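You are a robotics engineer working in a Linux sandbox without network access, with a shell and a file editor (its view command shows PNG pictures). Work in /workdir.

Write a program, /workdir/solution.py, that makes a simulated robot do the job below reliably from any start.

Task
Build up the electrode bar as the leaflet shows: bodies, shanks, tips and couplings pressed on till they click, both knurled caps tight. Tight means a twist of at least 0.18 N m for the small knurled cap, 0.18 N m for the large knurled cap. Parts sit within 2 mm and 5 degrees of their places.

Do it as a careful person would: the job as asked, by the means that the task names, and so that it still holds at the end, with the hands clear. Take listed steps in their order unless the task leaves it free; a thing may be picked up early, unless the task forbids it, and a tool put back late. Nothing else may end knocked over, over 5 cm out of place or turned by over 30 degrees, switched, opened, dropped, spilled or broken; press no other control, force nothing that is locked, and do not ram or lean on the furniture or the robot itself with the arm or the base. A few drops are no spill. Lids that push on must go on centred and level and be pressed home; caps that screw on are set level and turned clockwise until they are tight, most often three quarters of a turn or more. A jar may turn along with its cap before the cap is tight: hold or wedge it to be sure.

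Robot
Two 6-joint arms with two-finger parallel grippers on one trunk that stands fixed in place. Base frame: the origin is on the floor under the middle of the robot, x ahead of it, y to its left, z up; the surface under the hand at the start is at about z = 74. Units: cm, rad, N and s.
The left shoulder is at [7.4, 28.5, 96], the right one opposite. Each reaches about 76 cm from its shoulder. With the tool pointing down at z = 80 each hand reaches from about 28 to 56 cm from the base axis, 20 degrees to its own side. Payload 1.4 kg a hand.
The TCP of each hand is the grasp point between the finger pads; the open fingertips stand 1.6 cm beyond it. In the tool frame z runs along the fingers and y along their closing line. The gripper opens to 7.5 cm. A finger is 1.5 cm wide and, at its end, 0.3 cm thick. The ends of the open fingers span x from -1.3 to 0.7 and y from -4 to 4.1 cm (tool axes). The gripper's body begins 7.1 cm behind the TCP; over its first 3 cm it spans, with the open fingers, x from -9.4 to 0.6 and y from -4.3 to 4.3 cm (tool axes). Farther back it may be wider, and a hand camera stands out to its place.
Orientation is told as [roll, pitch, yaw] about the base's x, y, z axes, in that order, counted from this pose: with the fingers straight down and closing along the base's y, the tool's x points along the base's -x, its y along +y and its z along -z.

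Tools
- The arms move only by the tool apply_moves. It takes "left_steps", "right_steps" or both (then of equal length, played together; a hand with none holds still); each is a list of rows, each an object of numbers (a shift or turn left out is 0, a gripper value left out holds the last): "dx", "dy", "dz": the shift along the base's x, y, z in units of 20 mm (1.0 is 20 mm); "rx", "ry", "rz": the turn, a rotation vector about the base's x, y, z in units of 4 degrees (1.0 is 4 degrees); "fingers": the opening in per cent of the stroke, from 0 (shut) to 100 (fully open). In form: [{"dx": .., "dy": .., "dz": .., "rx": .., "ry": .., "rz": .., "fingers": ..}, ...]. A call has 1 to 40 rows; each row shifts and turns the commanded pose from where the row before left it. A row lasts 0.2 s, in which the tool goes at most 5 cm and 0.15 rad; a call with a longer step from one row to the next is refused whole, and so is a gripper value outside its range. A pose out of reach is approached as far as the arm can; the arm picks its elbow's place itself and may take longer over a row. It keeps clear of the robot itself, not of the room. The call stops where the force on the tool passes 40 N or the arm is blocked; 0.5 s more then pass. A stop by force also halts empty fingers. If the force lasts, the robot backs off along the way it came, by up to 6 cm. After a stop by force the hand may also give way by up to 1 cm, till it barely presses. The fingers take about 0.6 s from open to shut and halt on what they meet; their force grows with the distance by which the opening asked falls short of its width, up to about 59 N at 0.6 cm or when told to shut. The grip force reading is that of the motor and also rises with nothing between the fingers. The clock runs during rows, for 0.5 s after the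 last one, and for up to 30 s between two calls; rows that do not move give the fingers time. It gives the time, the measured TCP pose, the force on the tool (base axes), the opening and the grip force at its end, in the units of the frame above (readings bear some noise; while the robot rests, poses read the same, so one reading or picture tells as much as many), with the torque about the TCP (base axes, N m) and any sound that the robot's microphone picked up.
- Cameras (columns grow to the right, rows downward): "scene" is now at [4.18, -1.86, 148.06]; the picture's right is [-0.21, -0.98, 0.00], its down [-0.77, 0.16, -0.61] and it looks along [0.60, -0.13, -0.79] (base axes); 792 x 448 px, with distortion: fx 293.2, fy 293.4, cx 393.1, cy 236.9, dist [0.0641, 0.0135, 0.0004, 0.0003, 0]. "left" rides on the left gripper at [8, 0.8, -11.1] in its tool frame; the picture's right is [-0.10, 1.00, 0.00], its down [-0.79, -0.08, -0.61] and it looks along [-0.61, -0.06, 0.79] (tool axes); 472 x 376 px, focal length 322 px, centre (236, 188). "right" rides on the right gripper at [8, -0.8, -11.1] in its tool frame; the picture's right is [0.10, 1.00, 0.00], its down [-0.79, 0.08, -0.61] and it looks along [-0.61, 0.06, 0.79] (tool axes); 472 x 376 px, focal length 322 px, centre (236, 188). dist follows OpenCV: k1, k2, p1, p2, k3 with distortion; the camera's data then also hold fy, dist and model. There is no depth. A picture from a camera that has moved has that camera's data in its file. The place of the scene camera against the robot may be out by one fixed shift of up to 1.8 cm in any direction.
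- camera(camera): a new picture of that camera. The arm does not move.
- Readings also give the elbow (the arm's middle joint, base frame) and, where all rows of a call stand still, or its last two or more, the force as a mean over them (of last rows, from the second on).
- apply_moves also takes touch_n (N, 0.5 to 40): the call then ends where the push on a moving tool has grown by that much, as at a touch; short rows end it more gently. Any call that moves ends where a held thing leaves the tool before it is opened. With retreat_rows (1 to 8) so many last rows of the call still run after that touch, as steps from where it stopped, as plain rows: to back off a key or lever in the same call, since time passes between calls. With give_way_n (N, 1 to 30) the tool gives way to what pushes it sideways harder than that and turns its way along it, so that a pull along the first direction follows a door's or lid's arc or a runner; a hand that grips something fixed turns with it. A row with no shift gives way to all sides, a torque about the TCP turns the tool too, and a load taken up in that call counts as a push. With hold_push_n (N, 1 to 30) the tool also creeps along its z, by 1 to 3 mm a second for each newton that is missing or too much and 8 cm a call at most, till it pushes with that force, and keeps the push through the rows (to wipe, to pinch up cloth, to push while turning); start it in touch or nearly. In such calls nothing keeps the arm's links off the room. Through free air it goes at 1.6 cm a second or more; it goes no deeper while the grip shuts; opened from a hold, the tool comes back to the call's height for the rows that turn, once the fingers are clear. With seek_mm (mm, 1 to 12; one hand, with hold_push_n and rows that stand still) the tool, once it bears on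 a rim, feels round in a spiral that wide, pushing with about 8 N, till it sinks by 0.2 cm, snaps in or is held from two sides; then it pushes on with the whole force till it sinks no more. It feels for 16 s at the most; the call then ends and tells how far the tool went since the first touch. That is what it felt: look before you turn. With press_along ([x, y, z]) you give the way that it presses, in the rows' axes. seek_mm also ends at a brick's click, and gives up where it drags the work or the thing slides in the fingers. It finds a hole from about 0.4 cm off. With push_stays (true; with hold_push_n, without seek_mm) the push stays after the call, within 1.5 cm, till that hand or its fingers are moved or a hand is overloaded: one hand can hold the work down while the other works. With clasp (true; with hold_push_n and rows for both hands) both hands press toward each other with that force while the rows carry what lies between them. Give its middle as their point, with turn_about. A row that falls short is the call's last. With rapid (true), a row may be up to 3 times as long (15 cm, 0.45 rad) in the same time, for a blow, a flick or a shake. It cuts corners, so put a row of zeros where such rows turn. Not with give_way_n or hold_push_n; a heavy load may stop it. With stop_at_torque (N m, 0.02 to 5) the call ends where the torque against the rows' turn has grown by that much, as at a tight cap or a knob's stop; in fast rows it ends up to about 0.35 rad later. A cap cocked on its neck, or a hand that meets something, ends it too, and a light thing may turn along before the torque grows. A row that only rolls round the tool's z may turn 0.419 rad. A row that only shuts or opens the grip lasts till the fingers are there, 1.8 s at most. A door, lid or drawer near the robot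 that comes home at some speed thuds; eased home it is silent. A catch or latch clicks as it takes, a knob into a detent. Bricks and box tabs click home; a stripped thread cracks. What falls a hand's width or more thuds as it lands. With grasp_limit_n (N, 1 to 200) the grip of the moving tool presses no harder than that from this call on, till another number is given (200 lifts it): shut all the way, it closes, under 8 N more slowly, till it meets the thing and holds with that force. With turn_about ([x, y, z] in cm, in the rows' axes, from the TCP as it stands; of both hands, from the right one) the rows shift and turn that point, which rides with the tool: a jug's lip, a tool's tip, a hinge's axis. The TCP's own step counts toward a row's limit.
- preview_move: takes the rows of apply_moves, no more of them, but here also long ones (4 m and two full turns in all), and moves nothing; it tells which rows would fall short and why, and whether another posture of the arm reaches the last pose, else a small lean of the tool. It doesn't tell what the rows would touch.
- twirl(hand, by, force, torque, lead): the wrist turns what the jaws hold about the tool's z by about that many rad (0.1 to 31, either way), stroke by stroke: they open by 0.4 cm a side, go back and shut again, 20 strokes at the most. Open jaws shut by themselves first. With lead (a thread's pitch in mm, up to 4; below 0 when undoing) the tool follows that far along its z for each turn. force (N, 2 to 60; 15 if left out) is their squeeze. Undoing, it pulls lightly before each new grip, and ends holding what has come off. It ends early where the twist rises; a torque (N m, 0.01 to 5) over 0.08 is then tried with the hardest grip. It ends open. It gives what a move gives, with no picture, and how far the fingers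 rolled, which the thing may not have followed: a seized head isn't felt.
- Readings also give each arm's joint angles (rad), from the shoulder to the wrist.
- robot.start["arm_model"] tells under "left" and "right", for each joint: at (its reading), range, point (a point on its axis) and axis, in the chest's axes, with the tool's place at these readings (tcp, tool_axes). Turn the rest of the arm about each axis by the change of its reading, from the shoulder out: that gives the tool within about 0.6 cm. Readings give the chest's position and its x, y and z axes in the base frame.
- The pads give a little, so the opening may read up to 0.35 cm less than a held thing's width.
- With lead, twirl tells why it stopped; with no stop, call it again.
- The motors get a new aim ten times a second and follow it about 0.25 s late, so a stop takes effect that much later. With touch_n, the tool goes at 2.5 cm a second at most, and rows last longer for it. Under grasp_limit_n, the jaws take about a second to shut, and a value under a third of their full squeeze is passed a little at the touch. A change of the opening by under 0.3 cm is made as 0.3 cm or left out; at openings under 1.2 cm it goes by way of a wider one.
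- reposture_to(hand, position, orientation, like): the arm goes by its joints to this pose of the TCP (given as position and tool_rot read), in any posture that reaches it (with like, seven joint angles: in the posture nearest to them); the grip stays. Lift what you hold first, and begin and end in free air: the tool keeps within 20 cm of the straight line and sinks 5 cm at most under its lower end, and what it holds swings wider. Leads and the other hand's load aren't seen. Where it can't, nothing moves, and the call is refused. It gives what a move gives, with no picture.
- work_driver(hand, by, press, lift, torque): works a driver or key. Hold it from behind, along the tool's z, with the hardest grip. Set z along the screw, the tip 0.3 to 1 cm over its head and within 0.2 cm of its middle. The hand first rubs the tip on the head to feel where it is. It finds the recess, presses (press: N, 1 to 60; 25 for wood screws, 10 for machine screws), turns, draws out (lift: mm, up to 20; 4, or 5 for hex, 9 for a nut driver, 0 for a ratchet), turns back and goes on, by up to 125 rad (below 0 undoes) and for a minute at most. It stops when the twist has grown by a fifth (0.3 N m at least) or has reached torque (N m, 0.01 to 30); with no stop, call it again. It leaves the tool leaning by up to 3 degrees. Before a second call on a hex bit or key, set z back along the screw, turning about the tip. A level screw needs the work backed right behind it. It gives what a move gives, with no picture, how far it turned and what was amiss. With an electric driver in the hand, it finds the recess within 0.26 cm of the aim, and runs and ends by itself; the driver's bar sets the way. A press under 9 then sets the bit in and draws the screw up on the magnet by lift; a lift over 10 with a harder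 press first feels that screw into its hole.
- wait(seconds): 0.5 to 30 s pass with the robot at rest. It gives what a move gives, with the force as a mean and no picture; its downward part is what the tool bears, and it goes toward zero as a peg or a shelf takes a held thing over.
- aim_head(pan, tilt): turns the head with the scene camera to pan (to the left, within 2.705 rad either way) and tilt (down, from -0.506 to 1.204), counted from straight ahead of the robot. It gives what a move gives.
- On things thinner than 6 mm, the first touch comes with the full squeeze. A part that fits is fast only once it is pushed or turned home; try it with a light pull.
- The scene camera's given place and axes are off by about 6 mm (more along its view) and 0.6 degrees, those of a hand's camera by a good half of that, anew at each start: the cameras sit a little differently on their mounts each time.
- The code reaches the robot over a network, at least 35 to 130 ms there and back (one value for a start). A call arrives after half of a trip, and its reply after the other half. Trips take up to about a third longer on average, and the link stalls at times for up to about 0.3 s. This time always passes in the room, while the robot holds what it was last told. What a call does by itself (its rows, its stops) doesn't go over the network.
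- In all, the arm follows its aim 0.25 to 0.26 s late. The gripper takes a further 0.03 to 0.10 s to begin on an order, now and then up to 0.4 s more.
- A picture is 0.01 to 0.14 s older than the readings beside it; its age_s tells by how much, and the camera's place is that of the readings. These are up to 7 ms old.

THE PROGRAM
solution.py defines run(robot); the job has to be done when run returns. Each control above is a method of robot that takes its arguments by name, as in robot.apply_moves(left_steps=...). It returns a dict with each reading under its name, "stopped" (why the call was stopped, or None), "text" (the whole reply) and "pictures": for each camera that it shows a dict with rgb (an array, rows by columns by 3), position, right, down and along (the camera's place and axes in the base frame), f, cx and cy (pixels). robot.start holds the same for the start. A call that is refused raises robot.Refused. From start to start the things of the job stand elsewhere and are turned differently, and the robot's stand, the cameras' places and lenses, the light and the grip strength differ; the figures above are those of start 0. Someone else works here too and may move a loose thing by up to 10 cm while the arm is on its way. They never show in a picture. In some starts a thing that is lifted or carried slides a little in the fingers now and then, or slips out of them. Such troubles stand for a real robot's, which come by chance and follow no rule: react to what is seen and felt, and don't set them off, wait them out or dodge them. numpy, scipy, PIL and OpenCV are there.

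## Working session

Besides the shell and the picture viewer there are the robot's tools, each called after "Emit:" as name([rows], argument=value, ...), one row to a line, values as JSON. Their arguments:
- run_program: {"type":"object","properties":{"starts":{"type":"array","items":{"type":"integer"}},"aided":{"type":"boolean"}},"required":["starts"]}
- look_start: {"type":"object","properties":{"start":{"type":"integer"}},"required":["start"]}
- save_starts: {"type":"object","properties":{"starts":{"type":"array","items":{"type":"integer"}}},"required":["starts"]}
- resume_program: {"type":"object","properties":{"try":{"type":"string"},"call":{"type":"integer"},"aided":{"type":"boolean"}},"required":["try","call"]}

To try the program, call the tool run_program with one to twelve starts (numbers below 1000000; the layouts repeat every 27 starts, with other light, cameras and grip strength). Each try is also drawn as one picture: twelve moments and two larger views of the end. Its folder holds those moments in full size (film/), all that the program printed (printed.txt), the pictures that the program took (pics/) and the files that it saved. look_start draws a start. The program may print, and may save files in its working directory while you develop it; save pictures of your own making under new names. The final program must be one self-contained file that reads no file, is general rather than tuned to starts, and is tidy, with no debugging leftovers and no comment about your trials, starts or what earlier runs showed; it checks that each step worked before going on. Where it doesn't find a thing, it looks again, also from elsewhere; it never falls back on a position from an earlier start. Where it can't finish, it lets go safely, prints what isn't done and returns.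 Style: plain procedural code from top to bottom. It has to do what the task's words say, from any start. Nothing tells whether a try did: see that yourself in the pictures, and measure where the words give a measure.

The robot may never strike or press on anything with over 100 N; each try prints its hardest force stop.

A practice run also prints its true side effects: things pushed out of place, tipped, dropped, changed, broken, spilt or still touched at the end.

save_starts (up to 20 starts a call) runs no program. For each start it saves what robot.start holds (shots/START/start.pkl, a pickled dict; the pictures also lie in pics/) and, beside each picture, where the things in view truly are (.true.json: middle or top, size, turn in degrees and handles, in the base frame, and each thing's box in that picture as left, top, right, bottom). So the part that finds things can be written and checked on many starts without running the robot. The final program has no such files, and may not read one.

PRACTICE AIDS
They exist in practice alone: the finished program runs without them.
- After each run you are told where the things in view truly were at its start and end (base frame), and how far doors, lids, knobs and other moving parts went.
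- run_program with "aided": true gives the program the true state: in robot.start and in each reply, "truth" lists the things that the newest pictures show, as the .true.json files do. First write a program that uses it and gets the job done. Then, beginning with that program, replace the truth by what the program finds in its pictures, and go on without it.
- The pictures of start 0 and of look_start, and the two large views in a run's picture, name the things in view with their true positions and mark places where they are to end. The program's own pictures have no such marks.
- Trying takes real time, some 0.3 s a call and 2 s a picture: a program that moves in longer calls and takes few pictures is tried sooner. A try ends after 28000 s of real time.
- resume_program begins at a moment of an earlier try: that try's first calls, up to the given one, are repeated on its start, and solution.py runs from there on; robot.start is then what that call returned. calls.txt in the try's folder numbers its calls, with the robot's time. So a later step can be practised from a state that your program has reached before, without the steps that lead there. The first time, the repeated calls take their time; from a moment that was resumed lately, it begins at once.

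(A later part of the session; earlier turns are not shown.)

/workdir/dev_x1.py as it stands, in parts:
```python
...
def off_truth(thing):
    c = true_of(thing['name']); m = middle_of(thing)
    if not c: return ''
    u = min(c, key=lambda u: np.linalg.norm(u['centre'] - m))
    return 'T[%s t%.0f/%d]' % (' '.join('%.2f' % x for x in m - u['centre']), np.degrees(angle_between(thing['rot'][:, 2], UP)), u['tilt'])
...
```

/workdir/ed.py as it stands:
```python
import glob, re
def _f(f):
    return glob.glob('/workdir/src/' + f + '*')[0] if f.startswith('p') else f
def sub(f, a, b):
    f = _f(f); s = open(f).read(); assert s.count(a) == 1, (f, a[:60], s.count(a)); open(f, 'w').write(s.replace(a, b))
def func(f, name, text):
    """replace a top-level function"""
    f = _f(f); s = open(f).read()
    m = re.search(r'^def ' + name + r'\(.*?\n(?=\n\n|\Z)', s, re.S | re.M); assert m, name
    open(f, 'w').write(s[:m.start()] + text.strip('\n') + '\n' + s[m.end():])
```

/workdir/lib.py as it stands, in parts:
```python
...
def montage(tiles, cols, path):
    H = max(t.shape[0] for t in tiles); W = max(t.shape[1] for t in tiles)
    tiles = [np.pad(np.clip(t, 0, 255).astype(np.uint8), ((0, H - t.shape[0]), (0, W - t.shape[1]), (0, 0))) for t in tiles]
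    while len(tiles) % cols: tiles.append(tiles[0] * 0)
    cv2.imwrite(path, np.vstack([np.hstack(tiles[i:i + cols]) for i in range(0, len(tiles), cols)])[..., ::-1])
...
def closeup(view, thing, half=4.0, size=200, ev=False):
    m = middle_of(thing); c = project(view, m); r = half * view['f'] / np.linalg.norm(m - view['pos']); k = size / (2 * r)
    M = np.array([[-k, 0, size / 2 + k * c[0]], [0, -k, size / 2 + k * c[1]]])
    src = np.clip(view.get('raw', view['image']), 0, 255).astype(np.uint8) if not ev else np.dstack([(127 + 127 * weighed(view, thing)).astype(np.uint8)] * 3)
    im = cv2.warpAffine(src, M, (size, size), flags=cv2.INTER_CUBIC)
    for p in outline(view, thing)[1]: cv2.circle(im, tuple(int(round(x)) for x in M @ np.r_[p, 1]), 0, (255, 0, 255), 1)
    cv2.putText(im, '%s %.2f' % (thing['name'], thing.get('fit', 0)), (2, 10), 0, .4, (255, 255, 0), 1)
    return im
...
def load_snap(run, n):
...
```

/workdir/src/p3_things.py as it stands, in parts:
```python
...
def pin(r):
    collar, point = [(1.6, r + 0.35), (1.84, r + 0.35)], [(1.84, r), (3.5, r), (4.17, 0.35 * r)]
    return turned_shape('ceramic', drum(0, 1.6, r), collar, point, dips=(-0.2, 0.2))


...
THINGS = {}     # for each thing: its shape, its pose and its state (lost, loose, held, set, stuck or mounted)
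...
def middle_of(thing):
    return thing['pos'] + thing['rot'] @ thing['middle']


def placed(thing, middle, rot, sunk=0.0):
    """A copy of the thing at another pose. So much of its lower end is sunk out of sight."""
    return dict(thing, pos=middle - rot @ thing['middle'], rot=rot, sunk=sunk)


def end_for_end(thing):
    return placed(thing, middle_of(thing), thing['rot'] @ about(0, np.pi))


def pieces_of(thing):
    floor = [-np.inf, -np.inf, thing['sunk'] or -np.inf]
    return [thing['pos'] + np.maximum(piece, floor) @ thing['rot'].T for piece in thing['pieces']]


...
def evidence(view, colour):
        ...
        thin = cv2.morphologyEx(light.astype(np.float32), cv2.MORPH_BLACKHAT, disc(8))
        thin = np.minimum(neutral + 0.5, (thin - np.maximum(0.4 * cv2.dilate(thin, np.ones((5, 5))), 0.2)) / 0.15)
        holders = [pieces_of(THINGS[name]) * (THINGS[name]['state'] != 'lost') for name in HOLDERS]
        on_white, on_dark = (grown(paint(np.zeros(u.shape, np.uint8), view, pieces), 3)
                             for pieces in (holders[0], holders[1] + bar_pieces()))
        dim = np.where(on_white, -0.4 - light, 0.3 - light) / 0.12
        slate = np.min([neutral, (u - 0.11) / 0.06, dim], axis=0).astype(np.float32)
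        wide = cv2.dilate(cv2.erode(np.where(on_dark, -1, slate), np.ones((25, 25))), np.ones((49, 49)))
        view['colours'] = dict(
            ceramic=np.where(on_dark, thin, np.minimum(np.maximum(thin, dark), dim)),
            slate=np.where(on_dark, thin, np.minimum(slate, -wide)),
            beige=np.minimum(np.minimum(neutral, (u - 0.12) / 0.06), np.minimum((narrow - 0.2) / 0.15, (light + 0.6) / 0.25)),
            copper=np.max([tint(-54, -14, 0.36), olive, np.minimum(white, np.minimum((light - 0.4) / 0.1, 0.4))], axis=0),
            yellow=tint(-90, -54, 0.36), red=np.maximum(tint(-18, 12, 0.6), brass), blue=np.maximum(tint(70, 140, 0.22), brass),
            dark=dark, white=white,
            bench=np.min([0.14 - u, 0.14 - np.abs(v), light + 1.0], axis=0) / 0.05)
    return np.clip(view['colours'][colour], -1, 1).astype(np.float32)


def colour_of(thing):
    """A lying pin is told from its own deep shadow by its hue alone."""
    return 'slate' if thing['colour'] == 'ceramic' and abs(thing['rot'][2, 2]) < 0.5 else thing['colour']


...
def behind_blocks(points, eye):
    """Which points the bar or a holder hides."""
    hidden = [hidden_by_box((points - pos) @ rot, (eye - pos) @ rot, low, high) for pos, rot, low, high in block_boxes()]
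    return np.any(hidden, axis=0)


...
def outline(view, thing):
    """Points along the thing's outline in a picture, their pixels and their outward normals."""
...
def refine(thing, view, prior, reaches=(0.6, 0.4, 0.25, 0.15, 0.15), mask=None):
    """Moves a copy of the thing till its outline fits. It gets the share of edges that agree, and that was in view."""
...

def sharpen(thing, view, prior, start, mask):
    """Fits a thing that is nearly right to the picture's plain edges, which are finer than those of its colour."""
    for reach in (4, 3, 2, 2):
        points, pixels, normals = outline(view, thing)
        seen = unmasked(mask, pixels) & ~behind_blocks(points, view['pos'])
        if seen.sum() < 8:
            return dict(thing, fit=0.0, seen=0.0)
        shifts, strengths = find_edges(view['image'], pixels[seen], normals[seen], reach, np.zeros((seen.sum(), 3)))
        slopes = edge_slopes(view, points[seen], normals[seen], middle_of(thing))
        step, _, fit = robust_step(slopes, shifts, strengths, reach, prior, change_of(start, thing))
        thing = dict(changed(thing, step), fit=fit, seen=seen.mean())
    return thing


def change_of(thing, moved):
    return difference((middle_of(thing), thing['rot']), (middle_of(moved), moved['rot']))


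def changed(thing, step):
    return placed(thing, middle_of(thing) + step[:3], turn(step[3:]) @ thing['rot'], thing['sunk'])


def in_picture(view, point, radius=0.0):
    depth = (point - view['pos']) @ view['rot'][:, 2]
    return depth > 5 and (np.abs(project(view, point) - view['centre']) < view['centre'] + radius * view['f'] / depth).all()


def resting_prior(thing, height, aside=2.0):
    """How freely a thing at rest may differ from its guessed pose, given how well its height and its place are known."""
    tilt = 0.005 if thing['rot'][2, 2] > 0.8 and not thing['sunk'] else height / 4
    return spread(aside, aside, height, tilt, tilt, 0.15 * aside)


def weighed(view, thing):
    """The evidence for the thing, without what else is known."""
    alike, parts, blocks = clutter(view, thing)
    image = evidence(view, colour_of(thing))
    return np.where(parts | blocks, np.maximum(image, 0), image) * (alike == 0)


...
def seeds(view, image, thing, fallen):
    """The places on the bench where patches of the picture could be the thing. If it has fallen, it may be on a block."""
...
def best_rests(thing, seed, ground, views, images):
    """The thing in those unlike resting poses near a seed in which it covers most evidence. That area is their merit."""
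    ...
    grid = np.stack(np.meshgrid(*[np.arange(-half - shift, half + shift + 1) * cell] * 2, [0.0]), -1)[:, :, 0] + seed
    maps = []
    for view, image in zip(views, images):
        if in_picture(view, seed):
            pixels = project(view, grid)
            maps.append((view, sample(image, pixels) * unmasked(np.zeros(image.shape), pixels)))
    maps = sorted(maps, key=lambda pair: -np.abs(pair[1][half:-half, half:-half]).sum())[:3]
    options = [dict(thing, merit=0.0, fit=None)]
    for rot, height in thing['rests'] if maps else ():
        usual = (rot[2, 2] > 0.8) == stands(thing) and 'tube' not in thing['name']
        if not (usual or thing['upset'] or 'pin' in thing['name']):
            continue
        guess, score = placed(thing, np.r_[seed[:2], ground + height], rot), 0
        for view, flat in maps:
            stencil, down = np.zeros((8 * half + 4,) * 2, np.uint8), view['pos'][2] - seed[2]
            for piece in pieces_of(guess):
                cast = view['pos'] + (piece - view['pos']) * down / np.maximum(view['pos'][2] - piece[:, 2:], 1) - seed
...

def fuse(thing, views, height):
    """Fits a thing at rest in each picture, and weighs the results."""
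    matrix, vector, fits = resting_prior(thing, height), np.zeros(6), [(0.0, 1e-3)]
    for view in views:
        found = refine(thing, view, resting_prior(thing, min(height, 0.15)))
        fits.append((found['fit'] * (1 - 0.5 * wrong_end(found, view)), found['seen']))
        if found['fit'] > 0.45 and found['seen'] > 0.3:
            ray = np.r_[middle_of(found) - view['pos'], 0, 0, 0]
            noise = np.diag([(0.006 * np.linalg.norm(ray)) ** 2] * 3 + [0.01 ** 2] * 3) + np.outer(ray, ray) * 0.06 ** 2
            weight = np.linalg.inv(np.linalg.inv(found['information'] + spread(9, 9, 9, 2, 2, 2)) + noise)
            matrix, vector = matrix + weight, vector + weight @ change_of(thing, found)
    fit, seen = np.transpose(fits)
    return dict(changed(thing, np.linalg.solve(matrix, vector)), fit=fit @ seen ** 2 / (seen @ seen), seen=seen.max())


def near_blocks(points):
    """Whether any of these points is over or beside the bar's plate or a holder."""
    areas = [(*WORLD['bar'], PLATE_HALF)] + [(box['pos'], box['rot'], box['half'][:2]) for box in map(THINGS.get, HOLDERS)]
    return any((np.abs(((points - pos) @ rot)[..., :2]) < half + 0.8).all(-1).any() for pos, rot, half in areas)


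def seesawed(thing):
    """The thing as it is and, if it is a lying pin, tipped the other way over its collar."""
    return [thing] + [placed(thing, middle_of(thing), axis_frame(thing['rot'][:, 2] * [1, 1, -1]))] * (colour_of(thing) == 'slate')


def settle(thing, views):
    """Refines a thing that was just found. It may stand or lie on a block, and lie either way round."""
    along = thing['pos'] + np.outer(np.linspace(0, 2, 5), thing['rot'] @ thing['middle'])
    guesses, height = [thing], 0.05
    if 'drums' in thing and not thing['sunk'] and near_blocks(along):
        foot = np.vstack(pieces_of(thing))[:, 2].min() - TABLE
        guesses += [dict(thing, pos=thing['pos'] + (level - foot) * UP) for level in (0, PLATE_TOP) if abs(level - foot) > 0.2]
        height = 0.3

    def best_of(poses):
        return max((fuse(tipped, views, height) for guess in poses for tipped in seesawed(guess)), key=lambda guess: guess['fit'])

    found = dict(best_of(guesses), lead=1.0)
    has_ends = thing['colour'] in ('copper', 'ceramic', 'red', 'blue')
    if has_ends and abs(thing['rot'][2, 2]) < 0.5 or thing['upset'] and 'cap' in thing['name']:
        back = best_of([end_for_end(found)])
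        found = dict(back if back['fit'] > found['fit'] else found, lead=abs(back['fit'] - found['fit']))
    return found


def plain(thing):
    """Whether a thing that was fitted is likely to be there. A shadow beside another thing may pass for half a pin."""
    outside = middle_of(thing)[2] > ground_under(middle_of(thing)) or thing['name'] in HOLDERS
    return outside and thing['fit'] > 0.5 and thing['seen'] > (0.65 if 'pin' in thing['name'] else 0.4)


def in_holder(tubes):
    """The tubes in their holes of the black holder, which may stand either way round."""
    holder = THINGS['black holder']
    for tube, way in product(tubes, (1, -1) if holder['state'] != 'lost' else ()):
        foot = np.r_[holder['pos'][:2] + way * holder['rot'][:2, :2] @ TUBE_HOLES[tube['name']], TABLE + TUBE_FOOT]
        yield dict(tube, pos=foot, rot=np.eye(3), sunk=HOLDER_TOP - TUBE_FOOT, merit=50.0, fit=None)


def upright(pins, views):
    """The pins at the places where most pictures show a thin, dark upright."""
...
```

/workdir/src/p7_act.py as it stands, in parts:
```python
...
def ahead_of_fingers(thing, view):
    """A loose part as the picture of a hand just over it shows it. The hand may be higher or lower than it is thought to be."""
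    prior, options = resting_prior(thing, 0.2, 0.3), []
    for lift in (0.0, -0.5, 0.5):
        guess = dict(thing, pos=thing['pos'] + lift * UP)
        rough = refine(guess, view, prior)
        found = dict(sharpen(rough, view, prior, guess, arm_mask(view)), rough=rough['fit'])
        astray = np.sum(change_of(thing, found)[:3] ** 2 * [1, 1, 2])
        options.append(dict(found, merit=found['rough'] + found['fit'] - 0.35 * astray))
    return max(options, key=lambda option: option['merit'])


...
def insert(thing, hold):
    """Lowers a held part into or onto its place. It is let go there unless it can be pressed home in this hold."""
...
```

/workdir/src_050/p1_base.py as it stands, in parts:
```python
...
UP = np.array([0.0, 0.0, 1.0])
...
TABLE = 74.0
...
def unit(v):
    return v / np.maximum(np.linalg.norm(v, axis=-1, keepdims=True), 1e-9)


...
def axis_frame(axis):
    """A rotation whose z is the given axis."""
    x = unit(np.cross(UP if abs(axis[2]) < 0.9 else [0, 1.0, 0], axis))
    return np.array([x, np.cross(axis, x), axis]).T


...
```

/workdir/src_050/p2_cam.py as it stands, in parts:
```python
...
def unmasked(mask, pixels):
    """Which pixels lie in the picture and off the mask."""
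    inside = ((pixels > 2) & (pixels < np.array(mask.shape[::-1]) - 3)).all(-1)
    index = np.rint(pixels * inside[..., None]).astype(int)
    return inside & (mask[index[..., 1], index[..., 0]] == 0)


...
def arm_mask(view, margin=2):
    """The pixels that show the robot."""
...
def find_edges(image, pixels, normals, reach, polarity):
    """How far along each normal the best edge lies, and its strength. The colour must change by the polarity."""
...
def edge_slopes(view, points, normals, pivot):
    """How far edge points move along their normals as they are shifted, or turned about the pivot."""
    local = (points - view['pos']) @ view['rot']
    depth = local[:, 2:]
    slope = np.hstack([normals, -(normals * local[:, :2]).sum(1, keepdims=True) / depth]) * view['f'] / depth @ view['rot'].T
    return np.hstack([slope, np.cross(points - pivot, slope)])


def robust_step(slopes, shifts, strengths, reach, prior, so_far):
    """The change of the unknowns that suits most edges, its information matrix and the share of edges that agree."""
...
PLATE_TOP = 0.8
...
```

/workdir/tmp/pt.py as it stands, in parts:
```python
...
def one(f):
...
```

```bash
cd /workdir; cp -r src src_052; python3 - <<'EOF'
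from ed import *
sub('p3','''def sharpen(thing, view, prior, start, mask):
    """Fits a thing that is nearly right to the picture's plain edges, which are finer than those of its colour."""''',
'''def sharpen(thing, view, prior, start, mask, darker=0.0):
    """Fits a thing that is nearly right to the picture's plain edges, which are finer than those of its colour."""''')
sub('p3','''reach, np.zeros((seen.sum(), 3)))
        slopes = edge_slopes(view, points[seen], normals[seen], middle_of(thing))
        step, _, fit = robust_step(slopes, shifts, strengths, reach, prior, change_of(start, thing))
        thing = dict(changed(thing, step), fit=fit, seen=seen.mean())
    return thing
''','''reach, np.full((seen.sum(), 3), darker))
        slopes = edge_slopes(view, points[seen], normals[seen], middle_of(thing))
        step, information, fit = robust_step(slopes, shifts, strengths, reach, prior, change_of(start, thing))
        thing = dict(changed(thing, step), fit=fit, seen=seen.mean(), information=information)
    return thing


def trace_pin(thing, view, prior):
    """Fits a lying pin. Its ends count most, as they alone tell which way round it lies."""
    mask, rough = arm_mask(view), refine(thing, view, prior)
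    options = [dict(rough, fit=0.0)]
    for shift in (0, 0.35, -0.35, 0.7, -0.7) if rough['seen'] else ():
        guess = dict(rough, pos=rough['pos'] + shift * rough['rot'][:, 2] * [1, 1, 0])
        found = sharpen(guess, view, prior, thing, mask, 1.0)
        points, pixels, normals = outline(view, found)
        shifts, strengths = find_edges(view['image'], pixels, normals, 2, np.ones((len(pixels), 3)))
        ends = np.abs((points - middle_of(found)) @ found['rot'][:, 2]) > 0.35 * thing['length']
        seen = unmasked(mask, pixels) & ~behind_blocks(points, view['pos'])
        agree = np.where(seen, (np.abs(shifts) < 0.9) * np.minimum(strengths / 8, 1), 0.4)
        options.append(dict(found, fit=np.average(agree, weights=1 + 2 * ends) * (found['seen'] > 0)))
    return max(options, key=lambda option: option['fit'])
''')
sub('p3','''        found = refine(thing, view, resting_prior(thing, min(height, 0.15)))
''','''        found = (trace_pin if colour_of(thing) == 'slate' else refine)(thing, view, resting_prior(thing, min(height, 0.15)))
''')
sub('p3','''            bench=np.min([0.14 - u, 0.14 - np.abs(v), light + 1.0], axis=0) / 0.05)
    return np.clip(view['colours'][colour], -1, 1).astype(np.float32)''','''            bench=np.min([0.14 - u, 0.14 - np.abs(v), light + 1.0], axis=0) / 0.05)
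        view['colours'] = {name: np.rint(100 * np.clip(image, -1, 1)).astype(np.int8) for name, image in colours.items()}
    return view['colours'][colour] / np.float32(100)''')
sub('p3','''        view['colours'] = dict(
            ceramic''','''        colours = dict(
            ceramic''')
EOF
cat > tmp/lp4.py <<'EOF'
import sys,time; sys.path.insert(0,'/workdir')
from lib import *
S=[('052_start23',79),('052_start23',82),('052_start23',311),('052_start50',273),('052_start50',276),('052_start50',300),('052_start77',338),('052_start77',341),('052_start77',365),('052_start77',368),('052_start77',420),('052_start77',447),('052_start77',484),('052_start77',530),('052_start104',85),('052_start104',88),('052_start104',327),('052_start104',330),
('052_start23',331),('052_start23',359),('052_start23',442),('052_start50',488),('052_start50',491),('052_start50',430)]
tiles=[]; prev=None
for run,n in S:
    view,th=load_snap(run,n)
    t0=time.time()
    f=settle(th,[view]); dt=time.time()-t0
    s='%s %d fit %.2f seen %.2f lead %.2f %s %.2fs'%(run[9:],n,f['fit'],f['seen'],f['lead'],off_truth(f),dt)
    if prev and prev[0]==run and n-prev[1]<5:
        g=settle(prev[3],[prev[2],view]); s+='  both fit %.2f lead %.2f %s'%(g['fit'],g['lead'],off_truth(g))
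    print(s); prev=(run,n,view,f)
    tiles.append(closeup(view,f,2.8,220))
montage(tiles,6,'/workdir/tmp/m.png')
EOF
python3 tmp/lp4.py
```

```text
23 79 fit 0.65 seen 1.00 lead 0.16 T[0.16 0.15 -0.27 t79/79] 0.24s
23 82 fit 0.74 seen 1.00 lead 0.30 T[-0.03 0.08 -0.16 t78/79] 0.23s  both fit 0.69 lead 0.27 T[0.04 0.15 -0.09 t78/79]
23 311 fit 0.71 seen 1.00 lead 0.15 T[-0.08 0.19 0.11 t101/104] 0.15s
50 273 fit 0.58 seen 1.00 lead 0.16 T[0.04 0.19 -0.09 t91/79] 0.22s
50 276 fit 0.60 seen 0.76 lead 0.01 T[0.10 0.35 -0.25 t97/79] 0.21s  both fit 0.56 lead 0.08 T[0.11 0.23 -0.17 t85/79]
50 300 fit 0.77 seen 1.00 lead 0.27 T[-0.07 0.23 0.11 t101/104] 0.15s
77 338 fit 0.60 seen 1.00 lead 0.09 T[0.20 0.26 -0.23 t101/79] 0.22s
77 341 fit 0.65 seen 0.83 lead 0.04 T[0.30 -0.38 -0.18 t101/79] 0.22s  both fit 0.58 lead 0.13 T[0.14 0.30 -0.23 t92/79]
77 365 fit 0.92 seen 1.00 lead 0.34 T[0.02 0.24 0.11 t101/103] 0.16s
77 368 fit 0.83 seen 0.94 lead 0.25 T[-0.03 0.31 0.11 t98/103] 0.16s  both fit 0.90 lead 0.32 T[-0.01 0.27 0.10 t102/103]
77 420 fit 0.94 seen 1.00 lead 0.32 T[0.01 0.28 -0.02 t102/104] 0.17s
77 447 fit 0.91 seen 1.00 lead 0.27 T[0.03 0.32 0.00 t101/104] 0.16s
77 484 fit 0.93 seen 1.00 lead 0.35 T[0.03 0.25 -0.03 t101/104] 0.16s
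77 530 fit 0.87 seen 1.00 lead 0.21 T[-0.04 0.16 -0.03 t101/104] 0.17s
104 85 fit 0.41 seen 0.93 lead 0.08 T[0.14 -0.27 0.68 t100/79] 0.24s
104 88 fit 0.43 seen 0.92 lead 0.03 T[0.47 -0.32 -0.00 t79/79] 0.22s  both fit 0.43 lead 0.05 T[0.43 0.27 0.68 t80/79]
104 327 fit 0.92 seen 1.00 lead 0.31 T[-0.16 0.27 0.11 t101/104] 0.16s
104 330 fit 0.85 seen 1.00 lead 0.35 T[-0.12 0.24 0.11 t101/104] 0.16s  both fit 0.89 lead 0.33 T[-0.14 0.25 0.11 t102/104]
23 331 fit 0.47 seen 0.70 lead 0.03 T[4.61 31.48 0.92 t101/104] 0.22s
23 359 fit 0.37 seen 1.00 lead 0.08 T[10.18 2.37 0.78 t78/104] 0.24s
23 442 fit 0.29 seen 1.00 lead 0.00 T[4.65 25.72 0.78 t79/104] 0.22s
50 488 fit 0.51 seen 0.43 lead 0.01 T[2.78 45.18 -0.01 t101/104] 0.21s
50 491 fit 0.52 seen 0.43 lead 0.02 T[2.84 44.91 -0.02 t80/104] 0.28s  both fit 0.51 lead 0.02 T[2.75 44.27 0.15 t100/104]
50 430 fit 0.24 seen 1.00 lead 0.05 T[12.53 33.40 0.13 t78/104] 0.21s  both fit 0.52 lead 0.01 T[2.84 44.90 -0.02 t80/104]
```

```bash
cd /workdir; python3 - <<'EOF'
from ed import *
sub('p3','''    for shift in (0, 0.35, -0.35, 0.7, -0.7) if rough['seen'] else ():
        guess = dict(rough, pos=rough['pos'] + shift * rough['rot'][:, 2] * [1, 1, 0])
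        found = sharpen(guess, view, prior, thing, mask, 1.0)
        points, pixels, normals = outline(view, found)
        shifts, strengths = find_edges(view['image'], pixels, normals, 2, np.ones((len(pixels), 3)))
''','''    for shift, darker in product((0, 0.35, -0.35, 0.7, -0.7), (1.0, 0.0)) if rough['seen'] else ():
        guess = dict(rough, pos=rough['pos'] + shift * rough['rot'][:, 2] * [1, 1, 0])
        found = sharpen(guess, view, prior, thing, mask, darker)
        points, pixels, normals = outline(view, found)
        shifts, strengths = find_edges(view['image'], pixels, normals, 2, np.zeros((len(pixels), 3)))
''')
EOF
python3 tmp/lp4.py
```

```text
23 79 fit 0.73 seen 1.00 lead 0.15 T[0.17 0.16 -0.27 t79/79] 0.37s
23 82 fit 0.76 seen 1.00 lead 0.14 T[0.27 0.20 0.67 t101/79] 0.36s  both fit 0.82 lead 0.19 T[0.04 0.15 -0.09 t78/79]
23 311 fit 0.72 seen 1.00 lead 0.13 T[-0.08 0.19 0.11 t101/104] 0.24s
50 273 fit 0.67 seen 1.00 lead 0.04 T[-0.03 0.38 -0.10 t89/79] 0.35s
50 276 fit 0.75 seen 0.76 lead 0.09 T[0.10 0.35 -0.25 t97/79] 0.35s  both fit 0.69 lead 0.04 T[0.08 0.32 -0.13 t83/79]
50 300 fit 0.78 seen 1.00 lead 0.23 T[-0.07 0.23 0.11 t101/104] 0.24s
77 338 fit 0.80 seen 1.00 lead 0.15 T[0.14 0.20 -0.22 t80/79] 0.36s
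77 341 fit 0.77 seen 0.85 lead 0.06 T[0.17 0.10 -0.19 t79/79] 0.36s  both fit 0.81 lead 0.14 T[0.15 0.16 -0.17 t81/79]
77 365 fit 0.95 seen 1.00 lead 0.29 T[0.02 0.24 0.11 t101/103] 0.25s
77 368 fit 0.84 seen 0.94 lead 0.19 T[-0.03 0.31 0.11 t98/103] 0.25s  both fit 0.92 lead 0.27 T[-0.00 0.27 0.10 t102/103]
77 420 fit 0.95 seen 1.00 lead 0.23 T[0.01 0.28 -0.02 t102/104] 0.25s
77 447 fit 0.92 seen 1.00 lead 0.25 T[0.02 0.32 0.00 t101/104] 0.25s
77 484 fit 0.95 seen 1.00 lead 0.29 T[0.03 0.24 -0.03 t101/104] 0.26s
77 530 fit 0.88 seen 1.00 lead 0.21 T[-0.04 0.16 -0.03 t101/104] 0.25s
104 85 fit 0.64 seen 0.99 lead 0.03 T[0.39 0.30 -0.11 t80/79] 0.37s
104 88 fit 0.64 seen 1.00 lead 0.03 T[0.17 0.37 0.00 t79/79] 0.35s  both fit 0.68 lead 0.07 T[0.25 0.37 0.10 t79/79]
104 327 fit 0.92 seen 1.00 lead 0.23 T[-0.16 0.27 0.11 t101/104] 0.25s
104 330 fit 0.86 seen 1.00 lead 0.33 T[-0.12 0.24 0.11 t101/104] 0.25s  both fit 0.89 lead 0.29 T[-0.14 0.25 0.11 t102/104]
23 331 fit 0.52 seen 0.70 lead 0.08 T[4.61 31.48 0.92 t101/104] 0.34s
23 359 fit 0.44 seen 1.00 lead 0.00 T[10.18 2.37 -0.01 t102/104] 0.38s
23 442 fit 0.40 seen 1.00 lead 0.01 T[4.65 25.72 -0.02 t79/104] 0.35s
50 488 fit 0.51 seen 0.43 lead 0.01 T[2.78 45.18 -0.01 t101/104] 0.35s
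50 491 fit 0.53 seen 0.43 lead 0.02 T[2.84 44.91 -0.02 t80/104] 0.45s  both fit 0.51 lead 0.02 T[2.75 44.27 0.15 t100/104]
50 430 fit 0.49 seen 0.82 lead 0.03 T[11.96 32.92 0.13 t102/104] 0.35s  both fit 0.53 lead 0.02 T[2.84 44.90 -0.02 t80/104]
```

View /workdir/tmp/m.png

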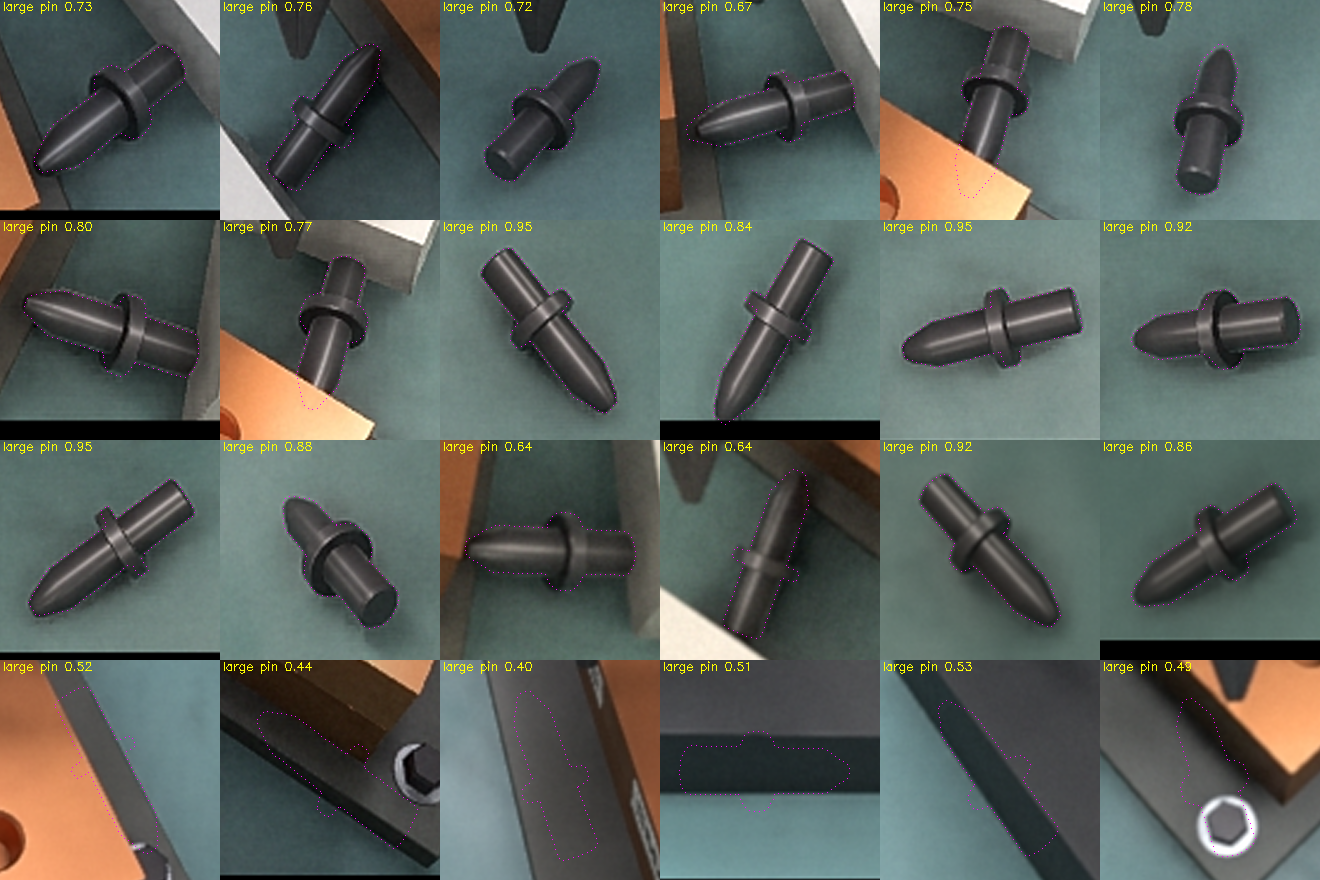

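```bash
cd /workdir; python3 - <<'EOF'
from ed import *
sub('p3','''np.minimum(strengths / 8, 1), 0.4)
        options.append(dict(found, fit=np.average(agree, weights=1 + 2 * ends) * (found['seen'] > 0)))''','''np.minimum(strengths / 8, 1), 0.4)
        options.append(dict(found, fit=np.average(agree, weights=1 + 2 * ends) * (found['seen'] > 0) - 0.06))''')
EOF
cat tmp/pt.py; cat tmp/mkp.py; ls tmp/sv | tr '\n' ' '
```

```text
import sys,time; sys.path.insert(0,'/workdir')
from lib import *
from multiprocessing import Pool
cv2.setNumThreads(1)
def load_sv(f):
    views,T,w,a,t=pickle.load(open(f,'rb')); WORLD.update(w); ARM.update(a); THINGS.update(t)
    for v in views: v['image']=cv2.GaussianBlur(v['raw'].astype(np.float32),(0,0),0.6)
    for name,x in THINGS.items():
        x.update(SHAPES[name]); x.setdefault('closing',np.zeros(3))
        if x['colour'] in ('ceramic','beige','red','blue'): x.update(state='lost',upset=UPSET,misses=[],sunk=0.0)
    map_bench(); return views,T
UPSET='-u' in sys.argv
def one(f):
    views,T=load_sv(f); t0=time.time()
    search(['small pin','large pin'],views); out=[]; bad=False
    for name in ('small pin','large pin'):
        th=THINGS[name]; tr=T.get(name.replace(' ',' ceramic '))
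        if th['state']=='lost': out.append('LOST'+('' if tr else '(unseen)')); bad=True; continue
        e=np.linalg.norm((middle_of(th)-tr['centre'])[:2]) if tr else 99; tl=np.degrees(angle_between(th['rot'][:,2],UP))
        wrong=e>1.2 or abs(tl-tr['tilt'])>15
        out.append('%s e%.1f t%.0f fit %.2f seen %.2f m%.1f'%('WRONG'*int(wrong),e,tl,th['fit'],th['seen'],th['merit'])); bad|=wrong
    return os.path.basename(f)[:-4],bad,out,time.time()-t0,[THINGS[n].get('fit') or 0 for n in ('small pin','large pin')]
if __name__=='__main__':
    files=[f for f in sorted(glob.glob('tmp/sv/*.pkl')) if not [a for a in sys.argv[1:] if a[0]!='-'] or any(a in f for a in sys.argv[1:])]
    R=Pool(2).map(one,files,1)
    for r in R:
        if r[1] or '-v' in sys.argv: print(r[0],r[2],'%.0fs'%r[3])
    print(len(R),'bad',sum(r[1] for r in R),'time %.1f'%np.mean([r[3] for r in R]),'fits',np.percentile([r[4] for r in R],[10,50,90],axis=0).T.ravel())
# packs the survey views and pin truths of all dev runs
import sys; sys.path.insert(0,'/workdir')
from lib import *
os.makedirs('tmp/sv',exist_ok=True)
for d in sorted(glob.glob('runs/04[7-9]_start*')+glob.glob('runs/05*_start*')):
    run=os.path.basename(d)
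    if not os.path.exists(d+'/state_survey.pkl') or os.path.exists(f'tmp/sv/{run}.pkl'): continue
    views,truth=survey_views(run)
    n=views[-1]['n']
    T={}
    for name,k,r in records(run)[:n+1]:
        for t in r.get('truth') or []: T[t['name']]=t
    for v in views: v.pop('colours',None); v['image']=None
    pickle.dump((views,T,dict(WORLD,robot=None,heights=None),dict(ARM),dict(THINGS)),open(f'tmp/sv/{run}.pkl','wb'))
047_start27.pkl 047_start31.pkl 047_start33.pkl 047_start36.pkl 047_start39.pkl 047_start40.pkl 047_start41.pkl 047_start43.pkl 047_start56.pkl 047_start59.pkl 047_start61.pkl 047_start62.pkl 048_start45.pkl 048_start46.pkl 048_start55.pkl 048_start57.pkl 048_start63.pkl 048_start64.pkl 048_start65.pkl 048_start69.pkl 048_start70.pkl 048_start71.pkl 048_start86.pkl 048_start88.pkl 049_start100.pkl 049_start115.pkl 049_start81.pkl 049_start84.pkl 049_start85.pkl 049_start89.pkl 049_start90.pkl 049_start93.pkl 049_start94.pkl 049_start95.pkl 049_start96.pkl 049_start99.pkl 051_start23.pkl 051_start24.pkl 051_start25.pkl 051_start26.pkl 051_start50.pkl 051_start51.pkl 051_start52.pkl 051_start53.pkl 
```

```bash
cd /workdir; cat > tmp/pp.py <<'EOF'
import sys; sys.path.insert(0,'/workdir'); sys.path.insert(0,'/workdir/tmp')
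import pt, cProfile, pstats
for name in sys.argv[1:]:
    pr=cProfile.Profile(); pr.enable(); r=pt.one(f'tmp/sv/{name}.pkl'); pr.disable(); print(r)
    st=pstats.Stats(pr).stats
    for k,v in sorted(st.items(),key=lambda kv:-kv[1][3])[:22]:
        if '/src/' in k[0]: print('  %-14s n=%5d cum %.1f'%(k[2],v[1],v[3]))
EOF
python3 tmp/pp.py 051_start23 049_start89
```

```text
('051_start23', np.False_, [' e0.3 t0 fit 0.98 seen 1.00 m3.1', ' e0.3 t81 fit 0.65 seen 1.00 m0.8'], 71.61834859848022, [np.float64(0.9781831639632238), np.float64(0.6532311075621994)])
  search         n=    1 cum 71.6
  settle         n=   83 cum 57.8
  best_of        n=  136 cum 57.8
  <genexpr>      n=  510 cum 57.8
  fuse           n=  374 cum 57.7
  trace_pin      n= 6996 cum 54.3
  sharpen        n= 6980 cum 28.5
  outline        n=40350 cum 22.0
  refine         n= 8228 cum 16.1
  paint          n=79530 cum 10.7
  best_rests     n=  172 cum 10.5
  arm_mask       n=10268 cum 10.3
  clutter        n= 3250 cum 8.2
  find_edges     n=37478 cum 5.1
  project        n=623264 cum 4.7
  behind_blocks  n=40350 cum 4.1
('049_start89', np.False_, [' e0.1 t0 fit 0.73 seen 1.00 m0.9', ' e0.2 t0 fit 0.95 seen 1.00 m2.6'], 33.43972635269165, [np.float64(0.7320179631441585), np.float64(0.9539159461816238)])
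  search         n=    1 cum 33.4
  settle         n=   33 cum 18.3
  best_of        n=   49 cum 18.3
  <genexpr>      n=  172 cum 18.3
  fuse           n=  123 cum 18.3
  trace_pin      n= 2068 cum 16.3
  best_rests     n=  203 cum 12.1
  sharpen        n= 2220 cum 8.5
  outline        n=13392 cum 6.7
  refine         n= 2706 cum 6.0
  paint          n=28259 cum 3.7
  arm_mask       n= 3385 cum 3.4
  clutter        n= 1295 cum 3.1
  project        n=216227 cum 2.0
  upright        n=   27 cum 1.9
  find_edges     n=12359 cum 1.6
  behind_blocks  n=13392 cum 1.3
  laid_out       n=  264 cum 1.2
```

```bash
cd /workdir; python3 - <<'EOF'
from ed import *
sub('p3','''    mask, rough = arm_mask(view), refine(thing, view, prior)
    options = [dict(rough, fit=0.0)]
    for shift, darker in product((0, 0.35, -0.35, 0.7, -0.7), (1.0, 0.0)) if rough['seen'] else ():
''','''    rough = refine(thing, view, prior)
    if not rough['seen']:
        return rough
    mask, options = arm_mask(view), []
    for shift, darker in product((0, 0.35, -0.35, 0.7, -0.7), (1.0, 0.0)):
''')
sub('p3','def fuse(thing, views, height):','def fuse(thing, views, height, fitter):')
sub('p3','''(trace_pin if colour_of(thing) == 'slate' else refine)(thing, view, resting''','''fitter(thing, view, resting''')
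func('p3','seesawed','''def on_each_level(thing):
    """The thing as it is and, if it is near a block, also on the bench and on the bar's plate."""
    along = thing['pos'] + np.outer(np.linspace(0, 2, 5), thing['rot'] @ thing['middle'])
    if 'half' in thing or thing['sunk'] or not near_blocks(along):
        return [dict(thing, leeway=0.05)]
    foot = np.vstack(pieces_of(thing))[:, 2].min() - TABLE
    lifts = [0.0] + [level - foot for level in (0, PLATE_TOP) if abs(level - foot) > 0.2]
    return [dict(thing, pos=thing['pos'] + lift * UP, leeway=0.3) for lift in lifts]


def seesawed(thing):
    """A lying pin, tipped either way over its collar."""
    axes = [unit(unit(thing['rot'][:, 2] * [1, 1, 0]) + rise * UP) for rise in (0.2, -0.2)]
    return [guess for axis in axes for guess in on_each_level(placed(thing, middle_of(thing), axis_frame(axis)))]
''')
func('p3','settle','''def settle(thing, views):
    """Refines a thing that was just found. It may stand or lie on a block, and lie either way round."""
    def best_of(guesses, fitter=refine):
        return max((fuse(guess, views, fitter) for guess in guesses), key=lambda guess: guess['fit'])

    found = dict(best_of(on_each_level(thing)), lead=1.0)
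    has_ends = thing['colour'] in ('copper', 'ceramic', 'red', 'blue')
    if has_ends and abs(thing['rot'][2, 2]) < 0.5 or thing['upset'] and 'cap' in thing['name']:
        back = best_of([end_for_end(found)])
        if colour_of(thing) == 'slate' and max(found['fit'], back['fit']) > 0.35:
            views = [view for view in views if in_picture(view, middle_of(found))]
            views = sorted(views, key=lambda view: np.linalg.norm(view['pos'] - middle_of(found)))[:3]
            found, back = best_of(seesawed(found), trace_pin), best_of(seesawed(back), trace_pin)
        found = dict(back if back['fit'] > found['fit'] else found, lead=abs(back['fit'] - found['fit']))
    return found
''')
sub('p3','def fuse(thing, views, height, fitter):','def fuse(thing, views, fitter):')
sub('p3','''= resting_prior(thing, height), np.zeros(6), [(0.0, 1e-3)]''','''= resting_prior(thing, thing['leeway']), np.zeros(6), [(0.0, 1e-3)]''')
sub('p3','''resting_prior(thing, min(height, 0.15))''','''resting_prior(thing, min(thing['leeway'], 0.15))''')
sub('p3','''    for rot, height in thing['rests'] if maps else ():''','''    for rot, height in thing['rests'][:13 if 'pin' in thing['name'] else None] if maps else ():''')
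func('p3','search','''def add_guesses(guesses, lost, views, thorough):
    """Adds poses in which lost things of one colour are expected and, if thorough, those that patches of that colour suggest."""
    colour = lost[0]['colour']
    for guess in in_holder(lost) if colour == 'beige' else upright(lost, views) if colour == 'ceramic' else ():
        guesses.setdefault((guess['name'], 0, *guess['pos']), guess)
    if not thorough:
        return
    images = [weighed(view, dict(lost[0], rot=lost[0]['rests'][-1][0])) for view in views]
    fallen = any(thing['upset'] for thing in lost)
    for place, ground in [seed for view, image in zip(views, images) for seed in seeds(view, image, lost[0], fallen)]:
        for thing in lost:
            if all(np.linalg.norm(place - key[2:]) > 1.8 for key in guesses if key[0] == thing['name']):
                for rank, guess in enumerate(best_rests(thing, place, ground, views, images)):
                    guesses[(thing['name'], rank, *place)] = guess


def best_guess(guesses, views):
    """Fits the guesses with most merit, till none that is left can beat the best. Gives that one, or None."""
    while guesses:
        key = max(guesses, key=lambda key: guesses[key]['merit'])
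        if guesses[key]['merit'] <= 0.2:
            break
        if guesses[key]['fit'] is not None:
            return guesses[key]
        found = settle(guesses[key], views)
        misses = sum(np.linalg.norm(place - middle_of(found)) < 2.5 for place in found['misses'])
        guesses[key] = dict(found, merit=found['merit'] * found['fit'] ** 2 * 0.4 ** misses * plain(found))
    return None


def search(names, views):
    """Looks for lost things in these pictures, the plainest first."""
    for colour, thorough in product(dict.fromkeys(THINGS[name]['colour'] for name in names), (False, True)):
        guesses = {}
        while lost := [THINGS[name] for name in names if THINGS[name]['state'] == 'lost' and THINGS[name]['colour'] == colour]:
            add_guesses(guesses, lost, views, thorough)
            found = best_guess(guesses, views)
            if not found or not thorough and found['fit'] < 0.7:
                break
            THINGS[found['name']].update(found, state='loose', examined=False)
            guesses = {key: guess for key, guess in guesses.items() if key[0] != found['name']
                       and np.linalg.norm(middle_of(guess) - middle_of(found)) > (guess['extent'] + found['extent']) / 2 + 1}
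''')
sub('p7','''        rough = refine(guess, view, prior)
''','''        rough = (trace_pin if colour_of(thing) == 'slate' else refine)(guess, view, prior)
''')
EOF
grep -n "fuse(\|seesawed\|settle(" src/*.py | cut -c1-140; python3 tmp/lp4.py; python3 tmp/pp.py 051_start23 049_start89
```

```text
src/p3_things.py:386:def fuse(thing, views, fitter):
src/p3_things.py:417:def seesawed(thing):
src/p3_things.py:423:def settle(thing, views):
src/p3_things.py:426:        return max((fuse(guess, views, fitter) for guess in guesses), key=lambda guess: guess['fit'])
src/p3_things.py:435:            found, back = best_of(seesawed(found), trace_pin), best_of(seesawed(back), trace_pin)
src/p3_things.py:497:        found = settle(guesses[key], views)
src/p6_look.py:136:        THINGS[name].update(settle(THINGS[name], views + [scene]))
src/p6_look.py:186:        found = settle(thing, views)
23 79 fit 0.72 seen 1.00 lead 0.18 T[0.03 0.26 0.02 t79/79] 0.61s
23 82 fit 0.83 seen 1.00 lead 0.26 T[-0.04 0.11 -0.16 t79/79] 0.48s  both fit 0.74 lead 0.21 T[0.06 0.19 0.05 t80/79]
23 311 fit 0.65 seen 1.00 lead 0.06 T[-0.08 0.19 0.11 t101/104] 0.26s
50 273 fit 0.71 seen 1.00 lead 0.16 T[-0.07 0.28 -0.09 t79/79] 0.49s
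50 276 fit 0.70 seen 0.81 lead 0.11 T[0.13 0.21 0.02 t79/79] 0.57s  both fit 0.65 lead 0.05 T[0.11 0.23 -0.18 t80/79]
50 300 fit 0.72 seen 1.00 lead 0.21 T[-0.06 0.23 0.11 t101/104] 0.25s
77 338 fit 0.74 seen 1.00 lead 0.09 T[0.14 0.21 -0.22 t79/79] 0.61s
77 341 fit 0.71 seen 0.84 lead 0.06 T[0.12 0.21 0.02 t79/79] 0.48s  both fit 0.74 lead 0.12 T[0.13 0.17 -0.10 t80/79]
77 365 fit 0.89 seen 1.00 lead 0.21 T[0.02 0.24 0.11 t101/103] 0.27s
77 368 fit 0.82 seen 0.94 lead 0.17 T[-0.04 0.29 0.11 t101/103] 0.27s  both fit 0.86 lead 0.27 T[-0.00 0.27 0.10 t102/103]
77 420 fit 0.89 seen 1.00 lead 0.20 T[0.01 0.28 -0.02 t101/104] 0.26s
77 447 fit 0.88 seen 1.00 lead 0.26 T[0.02 0.32 0.00 t101/104] 0.26s
77 484 fit 0.88 seen 1.00 lead 0.28 T[0.03 0.25 -0.03 t101/104] 0.27s
77 530 fit 0.80 seen 1.00 lead 0.16 T[-0.04 0.16 -0.03 t101/104] 0.26s
104 85 fit 0.58 seen 0.99 lead 0.04 T[0.38 0.32 -0.11 t79/79] 0.51s
104 88 fit 0.60 seen 1.00 lead 0.03 T[0.23 0.24 -0.00 t101/79] 0.48s  both fit 0.57 lead 0.02 T[0.27 0.32 0.11 t79/79]
104 327 fit 0.85 seen 1.00 lead 0.23 T[-0.16 0.27 0.11 t101/104] 0.27s
104 330 fit 0.78 seen 1.00 lead 0.31 T[-0.13 0.24 0.11 t101/104] 0.26s  both fit 0.82 lead 0.27 T[-0.14 0.26 0.11 t102/104]
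23 331 fit 0.49 seen 0.94 lead 0.04 T[4.17 31.62 0.12 t79/104] 0.49s
23 359 fit 0.34 seen 0.96 lead 0.05 T[10.18 2.37 -0.01 t102/104] 0.04s
23 442 fit 0.29 seen 1.00 lead 0.01 T[4.65 25.72 -0.02 t101/104] 0.04s
50 488 fit 0.44 seen 0.45 lead 0.01 T[2.86 45.61 -0.01 t101/104] 0.46s
50 491 fit 0.46 seen 0.43 lead 0.02 T[2.81 46.25 -0.00 t79/104] 0.47s  both fit 0.44 lead 0.01 T[2.81 46.26 0.01 t79/104]
50 430 fit 0.27 seen 0.98 lead 0.12 T[12.53 33.40 0.92 t78/104] 0.04s  both fit 0.54 lead 0.09 T[2.76 47.47 0.14 t79/104]
('051_start23', np.False_, [' e0.3 t0 fit 0.98 seen 1.00 m3.1', ' e0.2 t80 fit 0.71 seen 1.00 m0.8'], 34.680840253829956, [np.float64(0.9781831639632238), np.float64(0.7061790197624174)])
  search         n=    1 cum 34.7
  best_guess     n=    3 cum 29.8
  settle         n=   81 cum 29.7
  best_of        n=  174 cum 29.7
  <genexpr>      n=  598 cum 29.7
  fuse           n=  424 cum 29.7
  trace_pin      n=  681 cum 21.3
  sharpen        n= 3430 cum 14.1
  refine         n= 5015 cum 12.3
  outline        n=22754 cum 12.2
  clutter        n= 2409 cum 5.9
  add_guesses    n=    3 cum 4.9
  paint          n=44455 cum 4.7
  upright        n=   41 cum 3.2
  arm_mask       n= 2774 cum 2.9
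  project        n=323078 cum 2.7
  find_edges     n=21140 cum 2.7
  behind_blocks  n=22754 cum 2.2
('049_start89', np.False_, [' e0.1 t0 fit 0.73 seen 1.00 m0.9', ' e0.2 t0 fit 0.95 seen 1.00 m2.6'], 3.4020817279815674, [np.float64(0.7320179631441585), np.float64(0.9539159461816238)])
  search         n=    1 cum 3.4
  add_guesses    n=    2 cum 2.2
  upright        n=   27 cum 2.2
  best_guess     n=    2 cum 1.2
  settle         n=   11 cum 1.2
  best_of        n=   11 cum 1.2
  <genexpr>      n=   28 cum 1.2
  fuse           n=   17 cum 1.2
  refine         n=  374 cum 1.2
  laid_out       n=  264 cum 1.1
  unmasked       n=  980 cum 0.6
  clutter        n=  242 cum 0.6
  project        n=17411 cum 0.5
  weighed        n=   44 cum 0.5
  paint          n= 4176 cum 0.4
  evidence       n=  242 cum 0.4
  outline        n=  716 cum 0.3
```

```bash
cd /workdir; python3 tmp/mkp.py; python3 tmp/pt.py -v | awk '/WRONG|LOST|bad| t[1-9][0-9]/ || /[2-9][0-9]s$/ || /1[0-9]s$/' | cut -c1-160
```

```text
047_start33 [' e0.1 t0 fit 0.69 seen 1.00 m1.4', ' e0.1 t0 fit 0.96 seen 1.00 m3.7'] 10s
047_start41 [' e0.1 t0 fit 0.68 seen 1.00 m0.8', ' e0.2 t0 fit 0.91 seen 1.00 m2.5'] 10s
047_start59 [' e0.2 t0 fit 0.85 seen 0.80 m2.0', ' e0.1 t0 fit 0.50 seen 1.00 m0.5'] 31s
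047_start62 [' e0.5 t0 fit 0.57 seen 1.00 m0.2', ' e0.2 t0 fit 0.99 seen 1.00 m2.6'] 33s
049_start95 [' e0.0 t0 fit 0.61 seen 1.00 m0.7', ' e0.1 t0 fit 0.91 seen 1.00 m2.4'] 12s
051_start23 [' e0.3 t0 fit 0.98 seen 1.00 m3.1', ' e0.2 t80 fit 0.71 seen 1.00 m0.8'] 29s
051_start50 [' e0.4 t0 fit 0.97 seen 1.00 m2.9', ' e0.3 t80 fit 0.76 seen 1.00 m1.2'] 18s
052_start104 [' e0.6 t0 fit 0.96 seen 1.00 m3.9', ' e0.4 t79 fit 0.58 seen 1.00 m0.7'] 40s
052_start23 [' e0.5 t0 fit 0.99 seen 1.00 m3.5', ' e0.2 t80 fit 0.74 seen 1.00 m1.2'] 27s
052_start50 [' e0.3 t0 fit 0.96 seen 1.00 m2.6', ' e0.2 t79 fit 0.67 seen 1.00 m0.8'] 26s
052_start77 [' e0.3 t0 fit 1.00 seen 1.00 m4.6', ' e0.3 t80 fit 0.73 seen 1.00 m1.2'] 25s
56 bad 0 time 6.7 fits [0.76 0.98 0.99 0.73 0.94 0.98]
```

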